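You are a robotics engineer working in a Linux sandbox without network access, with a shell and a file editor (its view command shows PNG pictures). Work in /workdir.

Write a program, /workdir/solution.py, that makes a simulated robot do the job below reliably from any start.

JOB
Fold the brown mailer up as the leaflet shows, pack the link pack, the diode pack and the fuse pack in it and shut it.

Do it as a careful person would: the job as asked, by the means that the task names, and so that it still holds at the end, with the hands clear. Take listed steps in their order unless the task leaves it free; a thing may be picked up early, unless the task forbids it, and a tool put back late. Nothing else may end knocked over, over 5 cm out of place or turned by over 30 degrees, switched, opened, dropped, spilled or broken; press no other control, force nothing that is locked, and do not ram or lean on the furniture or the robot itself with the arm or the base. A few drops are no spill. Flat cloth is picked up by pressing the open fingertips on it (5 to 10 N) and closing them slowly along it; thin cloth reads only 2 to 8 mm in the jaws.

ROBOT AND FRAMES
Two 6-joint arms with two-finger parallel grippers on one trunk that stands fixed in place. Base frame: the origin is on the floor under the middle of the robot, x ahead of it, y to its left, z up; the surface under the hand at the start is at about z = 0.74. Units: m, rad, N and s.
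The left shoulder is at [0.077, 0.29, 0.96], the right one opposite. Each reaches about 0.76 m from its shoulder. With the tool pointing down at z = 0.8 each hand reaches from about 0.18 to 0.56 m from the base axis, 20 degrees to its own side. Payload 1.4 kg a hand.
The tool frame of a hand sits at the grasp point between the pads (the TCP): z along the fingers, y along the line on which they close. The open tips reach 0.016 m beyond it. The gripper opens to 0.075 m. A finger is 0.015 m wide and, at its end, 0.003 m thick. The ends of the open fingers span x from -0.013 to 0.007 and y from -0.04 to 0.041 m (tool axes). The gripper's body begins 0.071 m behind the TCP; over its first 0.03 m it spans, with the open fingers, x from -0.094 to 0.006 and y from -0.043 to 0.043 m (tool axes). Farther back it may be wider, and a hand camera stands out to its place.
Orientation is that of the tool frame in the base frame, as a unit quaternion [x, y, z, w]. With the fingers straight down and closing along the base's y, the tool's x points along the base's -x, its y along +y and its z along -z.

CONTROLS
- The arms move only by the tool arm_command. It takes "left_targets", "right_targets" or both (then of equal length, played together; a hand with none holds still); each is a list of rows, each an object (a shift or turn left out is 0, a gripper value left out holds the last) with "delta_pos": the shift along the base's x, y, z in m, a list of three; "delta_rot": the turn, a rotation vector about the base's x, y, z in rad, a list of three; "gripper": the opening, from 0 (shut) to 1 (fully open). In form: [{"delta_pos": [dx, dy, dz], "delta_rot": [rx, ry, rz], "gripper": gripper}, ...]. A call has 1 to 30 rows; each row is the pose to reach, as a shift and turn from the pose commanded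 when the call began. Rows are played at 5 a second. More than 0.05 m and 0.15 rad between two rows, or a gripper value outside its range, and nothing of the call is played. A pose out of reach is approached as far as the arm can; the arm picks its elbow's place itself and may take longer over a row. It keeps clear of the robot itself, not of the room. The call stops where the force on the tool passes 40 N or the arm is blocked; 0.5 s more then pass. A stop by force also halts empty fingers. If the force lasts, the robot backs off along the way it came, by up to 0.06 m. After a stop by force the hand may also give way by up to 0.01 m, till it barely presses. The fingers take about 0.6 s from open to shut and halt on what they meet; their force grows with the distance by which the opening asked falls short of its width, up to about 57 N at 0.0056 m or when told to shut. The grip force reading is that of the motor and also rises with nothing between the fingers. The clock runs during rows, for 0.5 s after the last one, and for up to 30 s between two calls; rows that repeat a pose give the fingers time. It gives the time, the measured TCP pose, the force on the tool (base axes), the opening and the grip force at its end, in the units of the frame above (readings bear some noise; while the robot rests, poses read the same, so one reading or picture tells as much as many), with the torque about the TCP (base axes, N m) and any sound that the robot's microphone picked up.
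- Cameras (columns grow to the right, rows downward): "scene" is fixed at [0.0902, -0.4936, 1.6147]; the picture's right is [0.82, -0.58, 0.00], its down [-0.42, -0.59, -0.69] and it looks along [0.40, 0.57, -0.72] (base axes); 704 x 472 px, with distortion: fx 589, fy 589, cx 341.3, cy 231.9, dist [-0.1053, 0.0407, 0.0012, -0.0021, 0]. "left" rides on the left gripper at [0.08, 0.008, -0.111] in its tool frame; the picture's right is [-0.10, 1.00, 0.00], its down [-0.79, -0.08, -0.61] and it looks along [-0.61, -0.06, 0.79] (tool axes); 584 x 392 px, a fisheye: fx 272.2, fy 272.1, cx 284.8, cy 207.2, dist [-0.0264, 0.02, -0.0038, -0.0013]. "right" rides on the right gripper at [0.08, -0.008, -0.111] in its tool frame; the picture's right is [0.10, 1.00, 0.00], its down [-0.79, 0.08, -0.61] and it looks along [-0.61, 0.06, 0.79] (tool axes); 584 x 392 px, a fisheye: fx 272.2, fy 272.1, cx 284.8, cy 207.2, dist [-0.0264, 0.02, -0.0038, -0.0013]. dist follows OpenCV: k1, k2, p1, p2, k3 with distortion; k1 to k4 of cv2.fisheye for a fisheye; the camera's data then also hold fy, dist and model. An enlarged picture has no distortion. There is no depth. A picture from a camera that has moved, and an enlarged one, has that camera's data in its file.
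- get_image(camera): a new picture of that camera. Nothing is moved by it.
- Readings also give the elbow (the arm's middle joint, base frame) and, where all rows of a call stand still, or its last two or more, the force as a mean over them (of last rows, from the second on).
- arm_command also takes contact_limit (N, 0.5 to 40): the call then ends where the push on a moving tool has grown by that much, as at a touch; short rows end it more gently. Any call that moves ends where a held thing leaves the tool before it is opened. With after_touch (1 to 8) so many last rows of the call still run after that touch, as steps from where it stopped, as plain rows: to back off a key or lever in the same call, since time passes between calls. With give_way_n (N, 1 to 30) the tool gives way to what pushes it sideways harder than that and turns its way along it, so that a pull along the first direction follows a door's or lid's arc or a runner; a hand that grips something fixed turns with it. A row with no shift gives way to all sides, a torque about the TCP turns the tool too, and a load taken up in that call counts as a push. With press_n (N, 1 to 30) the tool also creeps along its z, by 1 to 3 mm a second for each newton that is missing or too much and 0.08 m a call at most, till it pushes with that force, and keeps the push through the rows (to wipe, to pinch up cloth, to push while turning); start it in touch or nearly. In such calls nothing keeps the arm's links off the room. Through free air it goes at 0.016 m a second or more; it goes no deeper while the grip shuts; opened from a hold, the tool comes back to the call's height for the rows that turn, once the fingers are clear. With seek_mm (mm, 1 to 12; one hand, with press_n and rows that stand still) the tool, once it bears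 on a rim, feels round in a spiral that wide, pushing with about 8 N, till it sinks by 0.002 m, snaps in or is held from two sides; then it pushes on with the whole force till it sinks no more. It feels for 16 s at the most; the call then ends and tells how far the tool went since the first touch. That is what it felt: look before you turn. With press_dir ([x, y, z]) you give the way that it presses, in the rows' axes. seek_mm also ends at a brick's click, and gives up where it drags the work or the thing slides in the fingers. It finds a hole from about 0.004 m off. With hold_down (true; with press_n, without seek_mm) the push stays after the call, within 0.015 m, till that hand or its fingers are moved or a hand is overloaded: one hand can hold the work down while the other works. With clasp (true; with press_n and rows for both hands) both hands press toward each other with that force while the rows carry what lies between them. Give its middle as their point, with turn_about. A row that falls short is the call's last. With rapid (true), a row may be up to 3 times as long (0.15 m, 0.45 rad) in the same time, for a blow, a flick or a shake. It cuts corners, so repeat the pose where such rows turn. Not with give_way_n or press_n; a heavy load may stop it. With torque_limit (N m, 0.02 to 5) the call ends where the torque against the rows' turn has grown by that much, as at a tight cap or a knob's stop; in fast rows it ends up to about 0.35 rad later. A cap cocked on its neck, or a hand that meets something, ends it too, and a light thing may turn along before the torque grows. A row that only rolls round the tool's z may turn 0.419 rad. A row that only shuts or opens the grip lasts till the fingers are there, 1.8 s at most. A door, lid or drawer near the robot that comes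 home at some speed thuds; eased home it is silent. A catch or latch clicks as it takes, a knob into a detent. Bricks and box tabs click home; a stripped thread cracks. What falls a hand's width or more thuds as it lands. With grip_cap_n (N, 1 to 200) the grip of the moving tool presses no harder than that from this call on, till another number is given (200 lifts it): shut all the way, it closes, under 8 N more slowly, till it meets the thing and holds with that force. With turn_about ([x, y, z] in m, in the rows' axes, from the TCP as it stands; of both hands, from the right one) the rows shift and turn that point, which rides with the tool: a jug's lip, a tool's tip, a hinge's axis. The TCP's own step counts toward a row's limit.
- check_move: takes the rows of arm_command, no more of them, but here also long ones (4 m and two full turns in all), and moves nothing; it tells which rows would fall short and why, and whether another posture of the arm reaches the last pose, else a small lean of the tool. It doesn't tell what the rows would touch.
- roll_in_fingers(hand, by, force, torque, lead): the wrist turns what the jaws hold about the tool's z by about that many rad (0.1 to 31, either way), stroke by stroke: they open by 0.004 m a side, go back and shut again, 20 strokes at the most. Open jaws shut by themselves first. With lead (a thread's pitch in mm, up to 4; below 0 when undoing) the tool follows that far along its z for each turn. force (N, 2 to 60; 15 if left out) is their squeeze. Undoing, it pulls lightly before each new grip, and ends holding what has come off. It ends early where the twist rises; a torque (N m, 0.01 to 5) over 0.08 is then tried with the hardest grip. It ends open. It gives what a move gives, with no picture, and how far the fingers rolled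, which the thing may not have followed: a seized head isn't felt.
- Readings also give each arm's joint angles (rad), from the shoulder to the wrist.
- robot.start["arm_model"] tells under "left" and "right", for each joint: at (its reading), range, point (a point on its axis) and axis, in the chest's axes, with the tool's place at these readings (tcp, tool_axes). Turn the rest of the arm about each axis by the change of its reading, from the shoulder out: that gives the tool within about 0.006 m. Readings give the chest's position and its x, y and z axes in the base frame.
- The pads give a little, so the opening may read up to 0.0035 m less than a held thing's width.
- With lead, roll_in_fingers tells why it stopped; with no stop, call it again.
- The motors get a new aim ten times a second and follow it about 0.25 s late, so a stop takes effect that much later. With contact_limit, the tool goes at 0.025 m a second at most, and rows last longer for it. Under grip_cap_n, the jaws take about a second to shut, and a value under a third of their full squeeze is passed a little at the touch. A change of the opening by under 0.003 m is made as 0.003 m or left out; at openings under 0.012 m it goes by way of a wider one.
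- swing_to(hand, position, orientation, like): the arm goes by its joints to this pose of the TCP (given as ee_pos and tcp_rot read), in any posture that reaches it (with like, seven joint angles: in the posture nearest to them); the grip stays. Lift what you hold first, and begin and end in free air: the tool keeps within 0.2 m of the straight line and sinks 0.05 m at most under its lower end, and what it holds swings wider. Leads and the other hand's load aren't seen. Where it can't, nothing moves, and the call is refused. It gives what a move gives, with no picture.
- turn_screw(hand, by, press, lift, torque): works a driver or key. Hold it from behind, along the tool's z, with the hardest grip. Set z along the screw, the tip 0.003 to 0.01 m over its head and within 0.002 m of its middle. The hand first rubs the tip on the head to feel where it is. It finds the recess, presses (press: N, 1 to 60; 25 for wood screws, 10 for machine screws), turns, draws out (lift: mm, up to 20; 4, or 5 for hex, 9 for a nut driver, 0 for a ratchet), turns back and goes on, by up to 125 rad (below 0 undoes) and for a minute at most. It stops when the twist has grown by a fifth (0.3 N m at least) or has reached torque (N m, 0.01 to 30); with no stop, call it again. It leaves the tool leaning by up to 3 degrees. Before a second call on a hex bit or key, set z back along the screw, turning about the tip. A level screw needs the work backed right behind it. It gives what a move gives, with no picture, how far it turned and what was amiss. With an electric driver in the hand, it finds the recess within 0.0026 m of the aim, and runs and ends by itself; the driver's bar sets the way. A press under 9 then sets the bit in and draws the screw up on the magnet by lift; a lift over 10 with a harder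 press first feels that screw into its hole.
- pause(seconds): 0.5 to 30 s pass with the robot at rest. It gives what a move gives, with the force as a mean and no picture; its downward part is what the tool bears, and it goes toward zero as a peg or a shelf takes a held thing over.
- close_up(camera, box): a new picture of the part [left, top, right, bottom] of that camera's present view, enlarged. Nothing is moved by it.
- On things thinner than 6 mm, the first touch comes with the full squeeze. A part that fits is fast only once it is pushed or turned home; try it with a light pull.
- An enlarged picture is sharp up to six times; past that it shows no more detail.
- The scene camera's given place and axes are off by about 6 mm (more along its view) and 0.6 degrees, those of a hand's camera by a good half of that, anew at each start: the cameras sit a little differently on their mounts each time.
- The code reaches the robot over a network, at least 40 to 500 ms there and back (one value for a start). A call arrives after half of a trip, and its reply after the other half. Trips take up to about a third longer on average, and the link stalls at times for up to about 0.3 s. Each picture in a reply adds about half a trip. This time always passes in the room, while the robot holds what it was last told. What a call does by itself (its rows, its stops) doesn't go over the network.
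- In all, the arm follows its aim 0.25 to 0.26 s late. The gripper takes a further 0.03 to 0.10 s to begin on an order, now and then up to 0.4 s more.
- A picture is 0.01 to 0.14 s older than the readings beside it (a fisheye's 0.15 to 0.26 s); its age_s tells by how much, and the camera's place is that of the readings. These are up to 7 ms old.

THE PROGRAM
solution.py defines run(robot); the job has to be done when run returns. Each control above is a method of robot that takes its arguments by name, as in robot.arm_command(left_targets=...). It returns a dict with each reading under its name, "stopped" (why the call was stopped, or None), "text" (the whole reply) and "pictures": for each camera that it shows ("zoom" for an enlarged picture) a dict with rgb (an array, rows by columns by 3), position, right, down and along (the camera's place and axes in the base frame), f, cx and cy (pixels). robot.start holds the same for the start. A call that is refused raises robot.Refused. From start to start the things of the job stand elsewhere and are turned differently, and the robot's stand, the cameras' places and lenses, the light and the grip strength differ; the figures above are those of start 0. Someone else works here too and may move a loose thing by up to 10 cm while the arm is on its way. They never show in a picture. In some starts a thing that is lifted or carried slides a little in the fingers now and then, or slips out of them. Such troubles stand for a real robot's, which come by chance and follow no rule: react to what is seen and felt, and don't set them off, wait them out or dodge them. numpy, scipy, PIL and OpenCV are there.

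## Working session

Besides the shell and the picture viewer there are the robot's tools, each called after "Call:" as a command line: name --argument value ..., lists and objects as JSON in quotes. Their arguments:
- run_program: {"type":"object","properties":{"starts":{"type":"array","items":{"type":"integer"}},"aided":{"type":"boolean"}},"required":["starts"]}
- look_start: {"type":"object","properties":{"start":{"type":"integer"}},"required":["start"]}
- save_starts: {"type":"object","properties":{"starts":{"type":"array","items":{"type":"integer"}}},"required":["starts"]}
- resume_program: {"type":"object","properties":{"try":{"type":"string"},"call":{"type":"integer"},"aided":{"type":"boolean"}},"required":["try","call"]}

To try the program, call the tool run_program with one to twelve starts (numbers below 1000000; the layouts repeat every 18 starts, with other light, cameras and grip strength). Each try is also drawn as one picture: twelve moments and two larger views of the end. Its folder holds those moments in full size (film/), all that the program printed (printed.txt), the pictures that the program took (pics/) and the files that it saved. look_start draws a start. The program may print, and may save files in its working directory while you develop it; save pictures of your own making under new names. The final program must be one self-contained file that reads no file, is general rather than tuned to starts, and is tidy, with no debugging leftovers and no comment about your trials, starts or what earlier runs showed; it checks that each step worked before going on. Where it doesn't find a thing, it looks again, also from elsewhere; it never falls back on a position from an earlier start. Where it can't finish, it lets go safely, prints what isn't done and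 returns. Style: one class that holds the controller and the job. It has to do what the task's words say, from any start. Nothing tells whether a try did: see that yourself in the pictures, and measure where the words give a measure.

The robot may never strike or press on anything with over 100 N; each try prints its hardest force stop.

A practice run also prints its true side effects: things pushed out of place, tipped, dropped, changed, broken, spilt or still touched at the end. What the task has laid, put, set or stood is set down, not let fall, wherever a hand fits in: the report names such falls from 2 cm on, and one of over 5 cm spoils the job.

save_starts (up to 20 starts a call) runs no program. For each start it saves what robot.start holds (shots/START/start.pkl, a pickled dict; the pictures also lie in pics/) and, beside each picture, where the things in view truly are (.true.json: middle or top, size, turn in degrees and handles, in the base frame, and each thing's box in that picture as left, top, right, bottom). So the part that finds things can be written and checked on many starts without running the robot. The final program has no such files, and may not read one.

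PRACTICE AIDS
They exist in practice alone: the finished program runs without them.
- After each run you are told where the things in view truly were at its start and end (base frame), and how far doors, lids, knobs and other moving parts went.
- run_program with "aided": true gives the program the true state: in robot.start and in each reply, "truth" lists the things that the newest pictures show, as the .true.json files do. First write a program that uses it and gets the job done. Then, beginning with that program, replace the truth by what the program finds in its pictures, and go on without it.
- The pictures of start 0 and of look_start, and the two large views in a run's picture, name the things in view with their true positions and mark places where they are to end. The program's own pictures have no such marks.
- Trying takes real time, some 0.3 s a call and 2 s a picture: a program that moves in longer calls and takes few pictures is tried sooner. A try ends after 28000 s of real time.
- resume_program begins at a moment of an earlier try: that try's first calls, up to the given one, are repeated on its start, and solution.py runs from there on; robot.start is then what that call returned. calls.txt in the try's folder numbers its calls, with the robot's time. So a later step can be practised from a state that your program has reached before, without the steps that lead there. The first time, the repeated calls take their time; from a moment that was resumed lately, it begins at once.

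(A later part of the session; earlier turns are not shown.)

```bash
cd /workdir && ls runs | tail -3 && wc -l dev/*.py solution.py && cat dev/chain.py && cat dev/e27.py
```

```text
037_start0
038_start0
039_start0
    24 dev/an1.py
    34 dev/an2.py
    17 dev/cal0.py
     5 dev/cal_0.py
     5 dev/cal_4.py
   126 dev/chain.py
    91 dev/core.py
   143 dev/dry.py
    22 dev/e1.py
    17 dev/e10.py
    28 dev/e11.py
    23 dev/e12.py
    14 dev/e13.py
    18 dev/e14.py
     8 dev/e15.py
     5 dev/e16.py
     9 dev/e17.py
    45 dev/e18.py
    41 dev/e19.py
    20 dev/e2.py
    52 dev/e20.py
    18 dev/e21.py
     8 dev/e22.py
     4 dev/e23.py
     8 dev/e24.py
    15 dev/e25.py
    13 dev/e26.py
     7 dev/e27.py
    28 dev/e3.py
    13 dev/e4.py
    21 dev/e5.py
    14 dev/e6.py
    28 dev/e7.py
    25 dev/e8.py
    22 dev/e9.py
    54 dev/flat.py
    22 dev/lay.py
   132 dev/lib.py
    10 dev/mont.py
    47 dev/plan.py
    10 dev/r.py
    27 dev/rect.py
    26 dev/shape.py
     8 dev/st.py
   182 dev/steps.py
   385 solution.py
  1874 total
Z=np.array([0,0,1.]); MIR=np.diag([1,-1,1,1.]); K={'left':1,'right':-1}
def real(s): return type(s.robot).__name__!='Fake'
def up(T,z): return pose([0,0,z])@T
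def back(T,d): return T@pose([0,0,-d])
def sided(h,T): return T if h=='right' else MIR@T@MIR
def face(F,x,y,ang,flip=1):
    z=np.array([np.cos(ang*D),np.sin(ang*D),0]); yy=np.array([0,0,flip]); R=np.c_[np.cross(yy,z),yy,z]
    return F@pose(np.array([x,y,1.5])/1000-R@TIP,R)
def fix(s): s.B=s.boxpose()@pose([-.0012,0,0])
def here(s,h): return inv(s.B)@s.aim[h]
def soft(T,g=None,d=(0,0,1)): return [(pose(np.array(d)*z)@T,g) for z in(.012,.007,.003,0)]
def finger(w,sides=(1,-1)):
    z=np.linspace(.016,-.052,35); L=[-.052,-.035,-.01,.016]; x=np.interp(z,L,[-.085,-.05,-.027,-.005]); t=np.interp(z,L,[.026,.018,.007,.003])
    return np.vstack([np.c_[.007+u*(x-.007),k*(w/2+v*t),z] for k in sides for u in(0,.25,.5,.75,1) for v in(0,1)])
def against(T,F,n,w=0,sides=(1,-1)):
    X=ap(inv(F[n])@T,finger(w,sides)); poly=corners(n)[:,:2].astype(np.float32)
    m=np.array([cv2.pointPolygonTest(poly*1000,(float(p[0]*1000),float(p[1]*1000)),False)>=0 for p in X])
    return pose(-F[n][:3,2]*X[m,2].max())@T
def ground(T,w=0,z=.003): return up(T,z-ap(T,finger(w))[:,2].min())
def across(p,ty,tx,at=TIP):
    R=rx(ty)@ry(-tx)@DOWN; return pose(np.array(p,float)-R@at,R)
def now(s,n): return s.truth[{'fw':'front wall','bw':'back wall','lid':'lid','tuck':'tuck flap'}.get(n) or {'l':'left ','r':'right '}[n[0]]+{'fe':'front ear','be':'back ear','ow':'outer wall','wt':'wall top','iw':'inner wall','lw':'lid wing'}[n[1:]]]['now']
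def check(s,**lim):
    if real(s) and any(now(s,n)<v for n,v in lim.items()): print('CHECK FAILED',lim); raise SystemExit
def drag(s,x,y):
    X=inv(s.B)@pose([x,y,.74]); H={h:hand([0,k*.135,.003],0,10,-k*10) for h,k in K.items()}
    for h in HANDS: s.jump(h,up(H[h],.08))
    s.move(**{h:[(up(H[h],.008),0),(up(H[h],.004),0),(H[h],0,[0,0,-2]),(H[h],0,[0,0,-6])] for h in HANDS},step=.015,hold=0)
    f={h:(X@H[h]-H[h])[:3,3] for h in HANDS}; f={h:2.4*f[h]/np.linalg.norm(f[h])-6*Z for h in HANDS}
    s.move(**{h:[(H[h],0,f[h]),(X@H[h],0,f[h]),(X@H[h],0,-6*Z),(X@H[h],0,0*Z),(up(X@H[h],.05),0)] for h in HANDS},step=.008); s.tell('dragged')
    if not real(s): s.truth['brown mailer'].update(centre=[x,y,.741],yaw=-90)
    fix(s)
def pinch(s,jobs,rho,gap=.01):
    J={}
    for h,(P,out,width,yaw,tx,ty) in jobs.items():
        P=np.array(P); out=np.array(out); J[h]=dict(P=P,out=out,axis=np.cross(out,Z),side=-np.sign(hand(P,yaw,tx,ty)[:3,1]@out),edge=P@out+width,o=(yaw,tx,ty))
    toe=lambda h,w:np.array([.001,J[h]['side']*(w/2+.001),.016])
    def G(h,a,w):
        j=J[h]; R=rod(j['axis'],a*D); return pose(j['P']-R@j['P'],R)@hand(j['P'],*j['o'],toe(h,w))
    def go(f,**kw): s.move(**{h:f(h) for h in J},**kw)
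    s.travel(**{h:(up(G(h,4,.075),.04),1) for h in J}); go(lambda h:up(G(h,4,.075),.008),hold=0)
    go(lambda h:[(G(h,4,.075),1,[0,0,-2])]*2+[(G(h,4,.075),1,[0,0,-14])],step=.004,hold=0); s.tell('press',J)
    for h,j in J.items():
        if real(s): j['P'][:2]=s.tip(h,toe(h,.075))[:2]
        j['w']=min(.075,j['edge']+gap-j['P']@j['out']-.001)
    go(lambda h:[(G(h,4,J[h]['w']),J[h]['w']/.075)]*2+[(G(h,-2.5,J[h]['w']),J[h]['w']/.075,[0,0,-22])],grip_cap_n=20)
    go(lambda h:(G(h,-2.5,J[h]['edge']-J[h]['P']@J[h]['out']),0),hold=4,grip_cap_n=10); s.tell('shut',J)
    w={h:s.r[h+'_grip_width'] for h in J}
    go(lambda h:[(G(h,a,w[h]),0) for a in np.linspace(0,rho,5)],turn=.08,hold=3); s.tell('roll',J)
    go(lambda h:[(G(h,rho,.075),1,[0,0,-10])]*3+[(G(h,30,.075),1,[0,0,0]),(up(G(h,24,.075),.006),1),(up(G(h,24,.075),.045),1)],hold=0,step=.02); s.tell('rest',J)
def hold(s,h,T,F=15,g=0):
    s.move(**{h:[(up(T,.03),g),(up(T,.008),g),(up(T,.004),g),(T,g,[0,0,-2]),(T,g,[0,0,-F])]},step=.02,hold=0,grip_cap_n=20); s.tell('hold',[h])
def unhold(s,h,more=()):
    T=here(s,h); s.move(**{h:[(T,None,[0,0,0]),up(T,.085)]+list(more)},step=.03,turn=.13,hold=0)
def frontwall(s,a0=17):
    w=.045; at=np.array([.001,w/2,.016]); g=w/.075; h='right'
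    def P(a,d=0):
        tx=np.interp(a,[17,65,110],[20,20,0]); F=frames({'fw':a})['fw']
        T=hand(ap(F,[-.1215,-.062,0]),90,tx,32,at)@pose([0,0,np.interp(a,[17,30],[.012,.016])]) if a<90-tx else hand(ap(F,[-.1065,-.055,0]),90,tx,32,at)
        return pose([-d,0,0])@T
    f=lambda a:ry(a)@[0,0,1.4+.021*a]+(ry(70)@[0,0,1.5] if a<60 else 0)
    H=hand([.040,.045,.003],-90,0,-36); s.held=('fw','rfe')
    s.travel(right=(up(P(a0,.014),.06),g),left=(up(H,.06),.3)); hold(s,'left',H,F=25,g=.3)
    s.move(right=soft(P(a0,.014),g),step=.02,hold=0)
    s.move(right=[(P(a),g,f(a)) for a in(a0,30,45,60,75,90,105,120)],step=.007,hold=0); s.tell('p120',[h]); cur=120
    for a in (137,151,151):
        F=ry(a-cur)@s.need(h)+ry(a)@[0,0,.08*(a-cur)]; F*=min(1,13/np.linalg.norm(F))
        s.move(right=(P(a),g,F),step=.006); cur=a
    s.take(s.robot.pause(seconds=10)); s.tell('held',[h])
    s.move(right=[(P(a),g,f(a)*k) for a,k in((135,.6),(120,.4),(100,.1),(75,0))]+[(up(back(P(75),.04),.01),g)],step=.015,hold=0); s.tell('free',[h]); s.ang.update(fw=88,lfe=-14,rfe=-14); s.held=()
def FW(t): return pose([-.0565,0,.345*np.sin(t*D)],ry(.7*t))@hand([0,.06,.046],-90,0,-30)
def lidgrip(h,a,g=0,x=162,y=83,ang=122): return sided(h,face(frames({'bw':a,'rlw':g})['rlw'],x,-y,ang))
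def backwall(s):
    h='right'; W=lambda a,g,ang=100:lidgrip(h,a,g,178,110,ang); t=17
    T=face(frames({'bw':8,'lid':-13,'rlw':32})['rlw'],178,-112,80); T=ground(pose([-.002,-.114,0]-(ap(T,[.001,0,.016])-[.178,0,0])*[1,1,0])@T,.06,.006)
    s.held=('fw',); s.travel(right=(pose([0,-.06,.06])@T,.8)); unhold(s,'left',[(up(FW(0),.05),.6),(FW(0),.6)])
    s.move(left=(FW(0),0),hold=3,grip_cap_n=200); s.tell('grip',['left']); s.held=tuple(PANELS)
    s.move(left=[FW(5),FW(t)],right=[pose([0,-.06,.03])@T,pose([0,-.055,.005])@T],step=.015); s.tell('lifted',['left'])
    s.move(right=T,step=.015,hold=0); s.tell('fork',[h])
    s.move(left=[FW(t*.5),FW(0)],right=[W(12,27,86),W(27,22)],step=.015); s.move(right=(W(27,22),0),hold=3,grip_cap_n=200); s.tell('grip')
    if real(s) and s.r['right_grip_width']<.0005: raise SystemExit
    H=hand([-.008,0,.003],-90,10,-16); s.ang.update(bw=20,rlw=26); s.held=('rlw',)
    s.move(left=[(FW(0),.3)]*3+[(up(FW(0),.045),.3),(up(H,.085),0)],step=.025,hold=0); hold(s,'left',H,F=16); fix(s)
    p=s.tip(h); y=1000*(-p[1]-.092)/np.cos(22*D)+92; x=121.8+1000*np.hypot(p[0]-.0565,p[2])-65.3; print('grip at',x,y)
    if not real(s): x,y=178,110
    W=lambda a,g:lidgrip(h,a,g,x,y,100); f=lambda a:ry(-a)@[-.5,0,.7+.012*a]; s.ang['bw']=80
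    s.move(right=[(W(a,g),0,f(a)) for a,g in((40,20),(60,15),(80,8))]+[(W(82,7),0,[-2,0,-8])],step=.012); s.tell('a82',[h]); s.ang['rlw']=7
    s.held=('floor',); unhold(s,'left',[hand([-.04,.2,.12],-60,10,-25)]); s.held=('rlw',)
    s.move(right=(W(86,4),0,[-1.5,0,-8])); s.tell('a86',[h]); s.ang['bw']=86; s.held=(); fix(s)
def earpose(h,wall,t):
    k=K[h]; n=h[0]+wall[0]+'e'; I=lambda *v:np.interp(t,[0,45,100,140],v); F=frames({wall:87,n:t})
    p=ap(F[n],[(.0565+.014)*(1 if wall=='bw' else -1),k*.138,0])
    T=hand(p,-k*I(90,80,76,80),I(-2,5,8,2),-k*I(35,40,42,43)) if wall=='fw' else hand(p,k*I(20,32,42,45),I(2,21,32,39),-k*I(43,42,40,38))
    return against(T,F,n),F[n][:3,2]
def ear(s,h,wall,top=140):
    P=lambda t:earpose(h,wall,t)[0]; f=lambda t:earpose(h,wall,t)[1]*(.4+.007*t); k=K[h]; n=h[0]+wall[0]+'e'
    S=P(-36 if wall=='fw' else -24); S=[pose([0,k*.025,.045])@S,S] if wall=='fw' else [pose([-.01,k*.06,.04])@S,pose([0,k*.04,.015])@S,S]
    s.travel(**{h:(S[0],0)}); s.held=(n,); s.move(**{h:S[1:]},step=.025,hold=0)
    s.move(**{h:[(P(t),0,f(t)) for t in np.linspace(-10,top,10)]},step=.008,turn=.12,hold=12); s.tell('ear',[h]); s.ang[n]=80
    s.move(**{h:[(P(t),0,f(t)*u) for t,u in((120,.4),(95,0),(70,0))]+[pose([0,k*.06,.06])@P(70)]},step=.02,turn=.14,hold=0); s.tell('rest',[h]); s.held=()
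def takelid(s,h,V=11):
    T=lidgrip(h,86); s.travel(**{h:[(pose([-.04,0,0])@back(T,.11),.6),back(T,.1)]}); s.held=(h[0]+'lw','lid')
    s.move(**{h:[back(T,.02),T]},step=.025,hold=0); s.move(**{h:(T,0)},hold=3,grip_cap_n=200); s.tell('lid',[h])
    o=HANDS[h=='left']; U=here(s,o); s.held=('llw','rlw','lid')
    s.move(**{h:(T,0,[0,0,-V]),o:(U,0,[0,0,0])},hold=0)
    s.move(**{o:[(U,.5)]*3+[(back(U,.1),.5)]},step=.025,hold=0); s.tell('swap'); s.held=()
def vee(h,phi,psi,r,ty,tx,w=None,X=-.006):
    k=K[h]; c=h[0]; F=frames({c+'ow':phi,c+'wt':(psi-phi)/2-5,c+'iw':(psi-phi)/2+5})
    B=ap(F[c+'iw'],[X,k*(.175+r),0]); w=(.1047-k*B[1])/np.cos(ty*D) if w is None else w
    T=across(B,-k*ty,tx,np.array([.001,-k*w/2,.016])); f=F[c+'iw'][:3,2]*np.clip((psi-phi-20)/40,0,2.5)
    return T,min(1,w/.075),f+[0,-k*(3.5 if phi>=90 else 0)*min(1,(psi-170)/50),0]
def side(s,h,tx=30):
    k=K[h]; c=h[0]; X=-.006
    G=lambda y,z,ty=52:ground(across([X,k*y,0],-k*ty,tx*.4),0,z)
    def P(phi,psi,r,ty,w,f):
        F=frames({c+'ow':phi,c+'wt':(psi-phi-20)*.5,c+'iw':(psi-phi+20)*.5})
        T=across(ap(F[c+'iw'],[X,k*(.175+r),0]),-k*ty,tx*np.interp(psi,[30,80],[.4,1]),np.array([.001,-k*w/2,.016]))
        return against(T,F,c+'iw',w,(-k,)),w/.075,F[c+'iw'][:3,2]*f+[0,-k*.5,0]
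    s.travel(**{h:[(G(.262,.07,40),0),(G(.258,.03),0)]}); s.held=(c+'ow',c+'wt',c+'iw'); s.move(**{h:soft(G(.25,.006),0)},step=.02,hold=0)
    s.move(**{h:[(G(.222,.006),0,[0,-k*.8,.5])]+[P(*a) for a in((10,38,.047,52,0,.5),(24,58,.045,48,0,.8),(40,82,.044,42,0,1.1),(58,106,.042,36,.04,1.3))]},step=.01,hold=0); s.tell('106',[h])
    s.move(**{h:[P(*a) for a in((76,130,.042,30,.075,1.3),(88,152,.043,26,.075,1.5))]},step=.01); s.tell('152',[h]); s.shot('v150',(0,k*.05,.04),.14)
    s.move(**{h:[vee(h,90,185,.043,25,tx)]},step=.007); s.tell('185',[h])
    s.move(**{h:[vee(h,*a) for a in((90,205,.043,22,tx),(90,230,.044,15,tx))]},step=.007); s.tell('230',[h])
    s.move(**{h:[vee(h,*a) for a in((90,245,.045,8,tx),(90,255,.045,4,tx))]},step=.008); s.tell('255',[h])
    T=vee(h,90,270,.045,0,tx)[0]; s.move(**{h:(T,0,[0,0,0])},hold=6,grip_cap_n=30); s.tell('squeeze',[h]); print([l for l in s.last['text'].split('\n') if 'click' in l or 'sound' in l])
    s.move(**{h:[(T,.5)]*4+[(back(T,.07),.5)]},step=.025); s.tell('free',[h]); s.shot('side',(0,k*.05,.04),.14); s.ang.update({c+'ow':90,c+'wt':90,c+'iw':90}); s.held=()
def main(robot):
    s=begin(robot); s.ang.update(fw=88,lfe=-14,rfe=-14); fix(s); backwall(s); check(s,bw=70)
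    takelid(s,'left'); fix(s)
    ear(s,'right','bw'); ear(s,'right','fw'); s.shot('ears',(0,0,.05),.2); fix(s)
    takelid(s,'right'); fix(s)
    ear(s,'left','bw'); ear(s,'left','fw'); s.shot('ears2',(0,0,.05),.2); fix(s); check(s,fw=70,lfe=60,lbe=60)
    side(s,'left')
```

```bash
cd /workdir && cat dev/lib.py dev/core.py dev/shape.py dev/cal_0.py dev/r.py dev/b.sh
```

```text
import pickle, time
import numpy as np, cv2
from PIL import Image
from scipy.spatial.transform import Rotation as Rot
np.set_printoptions(precision=4, suppress=True, linewidth=200)
D = np.pi / 180
def rv(v): return Rot.from_rotvec(v).as_matrix()
def rx(a): return rv([a * D, 0, 0])
def ry(a): return rv([0, a * D, 0])
def rz(a): return rv([0, 0, a * D])
def log(R): return Rot.from_matrix(R).as_rotvec()
DOWN = np.diag([-1., 1, -1])
def pose(p, R=np.eye(3)):
    T = np.eye(4); T[:3, :3] = R; T[:3, 3] = p; return T
def inv(T): return pose(-T[:3, :3].T @ T[:3, 3], T[:3, :3].T)
def ap(T, P): return np.asarray(P, float) @ T[:3, :3].T + T[:3, 3]
def blend(A, B, s):
    return pose(A[:3, 3] + s * (B[:3, 3] - A[:3, 3]), rv(s * log(B[:3, :3] @ A[:3, :3].T)) @ A[:3, :3])
HANDS = ('left', 'right')
Q0 = np.array([0, 0, np.pi / 2, np.pi / 2, np.pi / 2, 0])
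LO = np.array([-2.583, -1.5359, .0349, -1.5359, .0349, -2.0595]); HI = np.array([3.019, 2.0595, 3.0543, 1.5359, 3.1067, 2.0595])
def chain(h):
    s = 1 if h == 'left' else -1
    P = np.array([[.06, 0, -.0409], [.08, 0, 0], [.08, 0, .264], [.325, 0, .324], [.3645, 0, .25], [.325, 0, .2146], [.281, 0, .0837]]) + [0, .3 * s, .96]
    A = np.array([[0, 0, -s], [0, 1, 0], [0, 1, 0], [0, 1, 0], [s, 0, 0], [0, 0, s]], float)
    return P, A
def rod(a, t):
    K = np.array([[0, -a[2], a[1]], [a[2], 0, -a[0]], [-a[1], a[0], 0]])
    return np.eye(3) + np.sin(t) * K + (1 - np.cos(t)) * K @ K
def fk(h, q, full=False):
    P, A = chain(h); R = DOWN.copy()
    for i in range(6):
        M = rod(A[i], q[i] - Q0[i])
        P[i + 1:] = (P[i + 1:] - P[i]) @ M.T + P[i]; A[i + 1:] = A[i + 1:] @ M.T; R = M @ R
    T = pose(P[6], R)
    return (T, P, A) if full else T
def jac(P, A): return np.vstack([np.cross(A, P[6] - P[:6]).T, A.T])
def ik(h, T, q=None):
    s = 1 if h == 'left' else -1
    w = ap(T, [-.044, 0, -.1663]) - [.06, .3 * s, .96]; az = np.arctan2(w[1], w[0])
    M = rod([0, 0, 1], -az) @ T[:3, :3] @ DOWN; phi = np.arctan2(M[0, 2], M[2, 2])
    r, z = np.hypot(w[0], w[1]) + .074 * np.sin(phi) - .02, w[2] + .074 * np.cos(phi); a, b = .264, np.hypot(.245, .06)
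    c = (r * r + z * z - a * a - b * b) / (2 * a * b); e = np.arccos(np.clip(c, -1, 1))
    q2 = np.arctan2(r, z) - np.arctan2(b * np.sin(e), a + b * np.cos(e)); q3 = e + np.arctan2(.06, .245)
    q = np.array([-s * az, q2, q3, phi - q2 - q3 + np.pi, np.pi / 2 - s * np.arcsin(np.clip(M[1, 2], -1, 1)), s * np.arctan2(M[1, 0], M[1, 1])])
    return np.clip(q, LO, HI), max((LO - q).max(), (q - HI).max(), c - 1)
def campose(p): return pose(p['position'], Rot.from_matrix(np.array([p['right'], p['down'], p['along']]).T).as_matrix())
def project(p, P, C=None):
    C = campose(p) if C is None else C
    X = ap(inv(C), P); x = X[..., :2] / X[..., 2:]
    m = p.get('model'); r2 = (x ** 2).sum(-1, keepdims=True)
    if m == 'fisheye':
        k = p['dist']; rho = np.linalg.norm(X[..., :2], axis=-1, keepdims=True) + 1e-12; t = np.arctan2(rho, X[..., 2:])
        x = X[..., :2] / rho * t * (1 + k[0] * t ** 2 + k[1] * t ** 4 + k[2] * t ** 6 + k[3] * t ** 8)
    elif m == 'radial':
        k1, k2, p1, p2, k3 = p['dist']; a, b = x[..., :1], x[..., 1:]
        x = x * (1 + k1 * r2 + k2 * r2 ** 2 + k3 * r2 ** 3) + np.concatenate([2 * p1 * a * b + p2 * (r2 + 2 * a * a), p1 * (r2 + 2 * b * b) + 2 * p2 * a * b], -1)
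    return x * [p['f'], p.get('fy', p['f'])] + [p['cx'], p['cy']]
class Base:
    def __init__(s, robot):
        s.robot = robot; s.r = robot.start; s.T = {}; s.n = 0; s.log = []; s.truth = {}
        s.take(robot.start)
        s.cmd = {h: s.T[h].copy() for h in HANDS}
        s.grip = {h: min(1, s.r[h + '_grip_width'] / .075) for h in HANDS}
    def take(s, r):
        if 'left_ee_pos' in r:
            s.r = r
            for h in HANDS: s.T[h] = pose(r[h + '_ee_pos'], Rot.from_quat(r[h + '_tcp_rot']).as_matrix())
        for t in r.get('truth', []): s.truth[t['name'].replace('brown mailer ', '')] = t
        s.seen = [t['name'].replace('brown mailer ', '') for t in r.get('truth', [])]
        s.last = r
        return r
    def note(s, tag=''):
        s.log.append(dict(tag=tag, cmd={h: s.cmd[h].copy() for h in HANDS}, read={k: v for k, v in s.r.items() if k not in ('pictures', 'truth', 'text', 'arm_model')}, truth=dict(s.truth), seen=list(s.seen)))
    def save(s): pickle.dump(s.log, open('log.pkl', 'wb'))
    def q(s, h): return np.delete(s.r[h + '_joint angles'], 2)
    def swing(s, h, T):
        q, e = ik(h, T)
        r = s.take(s.robot.swing_to(hand=h, position=T[:3, 3].tolist(), orientation=Rot.from_matrix(T[:3, :3]).as_quat().tolist(), like=np.insert(q, 2, 0).tolist()))
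        s.cmd[h] = T.copy(); return r
    def go(s, left=None, right=None, step=.03, turn=.12, hold=0, **kw):
        """keys: list of pose or (pose, grip); both lists the same length"""
        keys = {h: k for h, k in zip(HANDS, (left, right)) if k is not None}
        keys = {h: (k if isinstance(k, list) else [k]) for h, k in keys.items()}
        keys = {h: [x if isinstance(x, tuple) else (x, None) for x in k] for h, k in keys.items()}
        rows = {h: [] for h in keys}; cur = {h: s.cmd[h] for h in keys}
        for i in range(len(next(iter(keys.values())))):
            n = 1
            for h in keys:
                B = keys[h][i][0]
                n = max(n, int(np.ceil(np.linalg.norm(B[:3, 3] - cur[h][:3, 3]) / step)), int(np.ceil(np.linalg.norm(log(B[:3, :3] @ cur[h][:3, :3].T)) / turn)))
            for h in keys:
                B, g = keys[h][i]
                rows[h] += [(blend(cur[h], B, (j + 1) / n), g) for j in range(n)]; cur[h] = B
        for h in keys: rows[h] += [rows[h][-1]] * hold
        N = len(next(iter(rows.values())))
        for a in range(0, N, 30):
            args = {}
            for h in keys:
                C = s.cmd[h]; L = []
                for T, g in rows[h][a:a + 30]:
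                    row = dict(delta_pos=(T[:3, 3] - C[:3, 3]).tolist(), delta_rot=log(T[:3, :3] @ C[:3, :3].T).tolist())
                    if g is not None: row['gripper'] = float(g); s.grip[h] = g
                    L.append(row)
                args[h + '_targets'] = L
            r = s.take(s.robot.arm_command(**args, **kw))
            for h in keys: s.cmd[h] = rows[h][a:a + 30][-1][0]
            if any('out of reach' in k for k in r): r['stopped'] = 'SHORT ' + str([v for k, v in r.items() if 'out of reach' in k])
            if r['stopped']:
                print('STOPPED', r['stopped'])
                for h in HANDS: s.cmd[h] = s.T[h].copy()
                break
        return r
    def pic(s, cam, name=None, box=None):
        r = s.take(s.robot.close_up(camera=cam, box=[int(b) for b in box]) if box is not None else s.robot.get_image(camera=cam))
        p = r['pictures']['zoom' if box is not None else cam]
        if name:
            Image.fromarray(p['rgb']).save(name + '.png')
            pickle.dump(dict(p, read={k: v for k, v in s.r.items() if k not in ('pictures', 'truth')}, truth=r.get('truth'), cmd=s.cmd), open(name + '.pkl', 'wb'))
        return p
    def zoom(s, P, half, name=None):
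        sc = s.scene
        c = project(sc, np.array(P)); w = half * sc['f'] / np.linalg.norm(np.array(P) - sc['position'])
        return s.pic('scene', name, [max(0, c[0] - w * 1.45), max(0, c[1] - w), min(703, c[0] + w * 1.45), min(471, c[1] + w)])
    def show(s, tag='', hands=HANDS):
        for h in hands:
            E = s.T[h][:3, 3] - s.cmd[h][:3, 3]
            print(f"{tag} t={s.r['t']} {h[0]} p={s.T[h][:3,3]} err={np.round(E*1000,1)} rerr={np.round(log(s.T[h][:3,:3]@s.cmd[h][:3,:3].T)/D,1)} F={s.r[h+'_contact_force']} w={s.r[h+'_grip_width']}")
    def angles(s, tag=''):
        print(tag, {''.join(w[0] for w in n.split()) if ' ' in n else n: t['now'] for n, t in s.truth.items() if 'now' in t and n in s.seen}, [s.truth['brown mailer'][k] for k in ('centre', 'yaw', 'tilt')])
    def boxpose(s):
        m = s.truth['brown mailer']; return pose([m['centre'][0], m['centre'][1], .74], rz(m['yaw'] + 90))
DEAD = np.array([.006, .028, .015, .014, .015, .014]); BIAS = np.array([0, .004, .002, .001, 0, 0])
LASH = np.array([.0033, .0012, 0, .002, .0014, .0008]); FLEX = np.array([0, .0009, .001, .008, .005, 0])
KP = np.array([80., 80, 80, 10, 10, 10])
TIP = np.array([.001, 0, .016])
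def grav(T, P, A):
    m = [(1.2, (P[1] + P[2]) / 2, 2), (1.0, (P[2] + P[3]) / 2, 3), (.4, P[3], 3), (.4, P[4], 4), (.35, P[5], 5), (.5, ap(T, [-.044, 0, -.09]), 6)]
    return np.array([sum(-9.81 * w * (A[j, 0] * (c - P[j])[1] - A[j, 1] * (c - P[j])[0]) for w, c, n in m if n > j) for j in range(6)])
def hand(p, yaw=0, tx=0, ty=0, at=TIP):
    """tool pose with point `at` at p; fingers lean toward +X by tx and toward +Y by ty; camera towards 180+yaw"""
    R = rv(np.array([ty, -tx, 0]) * D) @ rz(yaw) @ DOWN
    return pose(np.array(p, float) - R @ at, R)
class Core(Base):
    def __init__(s, robot, state=None):
        Base.__init__(s, robot)
        s.off = {h: np.zeros(6) for h in HANDS}; s.qc = {h: s.q(h) for h in HANDS}
        s.aim = {h: s.T[h].copy() for h in HANDS}; s.qa = {h: s.q(h) for h in HANDS}; s.sg = {h: np.zeros(6) for h in HANDS}; s.push = {h: np.zeros(3) for h in HANDS}
        s.marks = {}
        if state: s.__dict__.update(state)
        else: s.scene = {k: v for k, v in robot.start['pictures']['scene'].items() if k != 'rgb'}
    def take(s, r):
        if r is not s.robot.start: s.n += 1; open('text.txt', 'a').write(f'=== {s.n} {r.get("stopped")}\n' + r.get('text', '') + '\n')
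        return Base.take(s, r)
    def snap(s):
        STATES[s.n] = pickle.dumps({k: v for k, v in s.__dict__.items() if k not in ('robot', 'last', 'log', 'r')} | {'r': {k: v for k, v in s.r.items() if k not in ('pictures', 'truth', 'text', 'arm_model')}})
    def mark(s, name=''): s.snap(); print('MARK', name, s.n)
    def qtrue(s, h):
        q = s.q(h); return q + s.off[h] + FLEX * grav(*fk(h, q, True)) - LASH * np.tanh((s.qc[h] - q) / .004)
    def true(s, h): return fk(h, s.qtrue(h))
    def tip(s, h, at=TIP): return ap(inv(s.B) @ s.true(h), at)
    def load(s, h):
        q = s.q(h); T, P, A = fk(h, q, True); e = s.qc[h] - q + BIAS
        tau = KP * np.sign(e) * np.maximum(0, np.abs(e) - DEAD); J = np.cross(A, ap(T, TIP) - P[:6])
        w = 1 / (KP * DEAD)
        return s.B[:3, :3].T @ np.linalg.lstsq(J * w[:, None], tau * w, rcond=None)[0]
    def jump(s, h, T):
        T = s.B @ T; q, e = ik(h, T); assert e < 1e-3, ('unreachable', h, q, e)
        s.qc[h] = q - s.off[h] - FLEX * grav(*fk(h, q, True)); s.swing(h, fk(h, s.qc[h]))
        s.qa[h] = s.qtrue(h); s.aim[h] = fk(h, s.qa[h]); s.sg[h] = np.zeros(6); s.push[h] = np.zeros(3)
    def travel(s, left=None, right=None, hold=0, **kw): return s.move(left, right, step=.04, turn=.13, hold=hold, joint=True, **kw)
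    def move(s, left=None, right=None, step=.012, turn=.08, hold=1, joint=False, **kw):
        keys = {h: k if isinstance(k, list) else [k] for h, k in zip(HANDS, (left, right)) if k is not None}
        keys = {h: [(tuple(x) + (None, None))[:3] if isinstance(x, tuple) else (x, None, None) for x in k] for h, k in keys.items()}
        rows = {h: [] for h in keys}; aims = {h: [] for h in keys}; s.twist = getattr(s, 'twist', {h: np.zeros(3) for h in HANDS})
        for i in range(len(next(iter(keys.values())))):
            goal = {h: s.B @ keys[h][i][0] for h in keys}
            n = max(max(int(np.ceil(np.linalg.norm(goal[h][:3, 3] - s.aim[h][:3, 3]) / step)), int(np.ceil(np.linalg.norm(log(goal[h][:3, :3] @ s.aim[h][:3, :3].T)) / turn)), 1) for h in keys)
            n = max([n] + [int(np.ceil(np.linalg.norm(s.B[:3, :3] @ np.array(keys[h][i][2], float)[:3] - s.push[h]) / 4)) for h in keys if keys[h][i][2] is not None])
            for h in keys:
                _, g, f = keys[h][i]; f, m = (s.push[h], s.twist[h]) if f is None else np.r_[f, 0, 0, 0][:6].reshape(2, 3) @ s.B[:3, :3].T
                qa = s.qa[h]; qb, e = ik(h, goal[h]); assert e < 0, ('IK short', h, i, round(e, 4), qb, ap(inv(s.B) @ goal[h], TIP))
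                for j in range(n):
                    u = (j + 1) / n
                    T = blend(pose(ap(s.aim[h], TIP), s.aim[h][:3, :3]), pose(ap(goal[h], TIP), goal[h][:3, :3]), u) @ pose(-TIP)
                    q, e = ik(h, T, s.qa[h])
                    if joint or e > 0: q, e = qa + u * (qb - qa), -1
                    F, P, A = fk(h, q, True)
                    assert e < 0, ('IK short', h, round(e, 4), q, ap(inv(s.B) @ T, TIP))
                    s.sg[h] = np.clip(s.sg[h] + (q - s.qa[h]) / .002, -1, 1); s.qa[h] = q
                    tau = np.cross(A, ap(F, TIP) - P[:6]) @ (s.push[h] + u * (f - s.push[h])) + A @ (s.twist[h] + u * (m - s.twist[h]))
                    qc = np.clip(q - s.off[h] - FLEX * grav(F, P, A) + (DEAD + LASH) * s.sg[h] - BIAS + tau / KP, LO + .01, HI - .01)
                    rows[h].append((fk(h, qc), g)); s.qc[h] = qc; aims[h].append((q, s.grip[h] if g is None else g))
                s.aim[h] = goal[h]; s.push[h] = f; s.twist[h] = m
        if type(s.robot).__name__ == 'Fake': s.robot.watch(s, aims)
        r = s.go(**rows, step=.049, turn=.149, hold=hold, **kw)
        if r['stopped']:
            for h in HANDS: s.qc[h] = s.q(h); s.qa[h] = s.qtrue(h); s.aim[h] = s.true(h); s.push[h] = np.zeros(3); s.twist[h] = np.zeros(3)
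        s.snap()
        if r['stopped'] and 'contact_limit' not in kw: s.tell('STOP'); raise SystemExit
        return r
    def tell(s, tag='', hands=HANDS, parts=None):
        s.snap(); out = f"#{s.n} {tag:8s}"
        for h in hands:
            out += f" {h[0]} tip={np.round(s.tip(h)*1000,1)} e={np.round((s.tip(h)-ap(inv(s.B)@s.aim[h],TIP))*1000,1)} F={np.round(s.load(h),1)} w={s.r[h+'_grip_width']*1000:.1f},{s.r[h+'_finger_force']}"
        m = s.truth.get('brown mailer')
        if m:
            X = inv(s.B) @ s.boxpose()
            out += f" box={np.round(X[:2,3]*1000).astype(int)},{log(X[:3,:3])[2]/D:.0f},t{m['tilt']}"
        out += ' ' + ' '.join(f"{''.join(w[0] for w in n.split()) if ' ' in n else n}={t['now']:.0f}" for n, t in s.truth.items() if 'now' in t and n in s.seen and abs(t['now']) > .5)
        print(' '.join(out.split()).replace('[ ', '['))
    def shot(s, name, p=(0, 0, .03), half=.11): return s.zoom(ap(s.B, p), half, name)
STATES = {}
def run(robot):
    try: main(robot)
    except SystemExit: pass
    finally: pickle.dump(STATES, open('states.pkl', 'wb'))
def stiff(s, h):
    T, P, A = fk(h, s.qa[h], True); J = np.cross(A, ap(T, TIP) - P[:6]) @ s.B[:3, :3]
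    return np.linalg.inv(J.T @ (J / KP[:, None]))
def err(s, h): return ap(inv(s.B) @ s.aim[h], TIP) - s.tip(h)
def need(s, h, gain=1.): return s.B[:3, :3].T @ s.push[h] + gain * s.stiff(h) @ s.err(h)
Core.stiff = stiff; Core.err = err; Core.need = need
def _m(p): return [(x, -y) for x, y in p[::-1]]
def _sym(p): return p + _m(p)
_ear = [(59.5, 100), (119, 100), (117.5, 126), (103, 152.5), (64, 152.5), (59.5, 148)]
_wing = [(123, 92), (223, 92), (204, 147), (168, 147), (145, 131), (130, 115), (124, 100)]
PANELS = {'floor': (None, None, None, _sym([(56.5, 103), (-56.5, 103)])),
          'fw': ('floor', (-56.5, 0), (0, 1), _sym([(-56.5, 100), (-121.5, 100)])),
          'bw': ('floor', (56.5, 0), (0, -1), _sym([(121.8, 100), (56.5, 100)])),
          'lid': ('bw', (121.8, 0), (0, -1), _sym([(230.5, 92), (121.8, 92)])),
          'tuck': ('lid', (230.5, 0), (0, -1), _sym([(288.5, 67.5), (285.8, 77.5), (278.5, 84.8), (268.5, 87.5), (230.5, 87.5)]))}
for _s, _k in ((1, 'l'), (-1, 'r')):
    _f = (lambda p: p) if _s > 0 else _m
    PANELS[_k + 'fe'] = ('fw', (0, 100 * _s), (_s, 0), _f([(-x, y) for x, y in _ear[::-1]]))
    PANELS[_k + 'be'] = ('bw', (0, 100 * _s), (_s, 0), _f(_ear))
    PANELS[_k + 'ow'] = ('floor', (0, 103.2 * _s), (_s, 0), _f([(-57.5, 103.2), (57.5, 103.2), (57.5, 168.3), (-57.5, 168.3)]))
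    PANELS[_k + 'wt'] = (_k + 'ow', (0, 168.3 * _s), (_s, 0), _f([(-54, 168.3), (54, 168.3), (54, 175), (-54, 175)]))
    PANELS[_k + 'iw'] = (_k + 'wt', (0, 175 * _s), (_s, 0), _f([(-54, 175), (54, 175), (51, 237.5), (-51, 237.5)]))
    PANELS[_k + 'lw'] = ('lid', (0, 92 * _s), (_s, 0), _f(_wing))
def frames(ang):
    F = {}
    for n, (par, piv, ax, poly) in PANELS.items():
        if par is None: F[n] = np.eye(4); continue
        c = np.array([piv[0], piv[1], 1.5]) / 1000; R = rod([*ax, 0], ang.get(n, 0) * D)
        F[n] = F[par] @ pose(c - R @ c, R)
    return F
def corners(n, z=1.5): return np.array([(x, y, z) for x, y in PANELS[n][3]]) / 1000
def on(ang, n, x, y, z=1.5): return ap(frames(ang)[n], np.array([x, y, z]) / 1000)
def begin(robot):
    s=Core(robot)
    s.B=s.boxpose()@pose([-.0029,-.0006,0])
    s.off={'left':np.array([-0.0112, -0.0121, 0.0047, 0.0009, -0.0279, -0.0542]),'right':np.array([-0.0047, -0.0032, -0.0054, 0.0194, 0.0073, -0.0238])}
    return s
#!/usr/bin/env python3
"""r.py RUN MARK files... : build a solution.py that resumes from a marked state"""
import sys,pickle,base64,zlib,glob
if sys.argv[2].isdigit(): f=glob.glob(f'/workdir/runs/{sys.argv[1]}*/states.pkl')[0]; raw=pickle.load(open(f,'rb'))[int(sys.argv[2])]
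else: f=glob.glob(f'/workdir/runs/{sys.argv[1]}*/state_{sys.argv[2]}.pkl')[0]; raw=open(f,'rb').read()
st=pickle.loads(raw)
src=''.join(open('/workdir/dev/'+x).read() for x in ['lib.py','core.py','shape.py'])
src+=f"import base64,zlib\nSTATE=pickle.loads(zlib.decompress(base64.b64decode({base64.b64encode(zlib.compress(raw))!r})))\ndef begin(robot): return Core(robot,STATE)\n"
src+=''.join(open(x).read() for x in sys.argv[3:])
open('/workdir/solution.py','w').write(src); print('try',f.split('/')[-2],'call',st['n'])
#!/bin/bash
cat /workdir/dev/lib.py "$@" > /workdir/solution.py; python3 -m py_compile /workdir/solution.py
```

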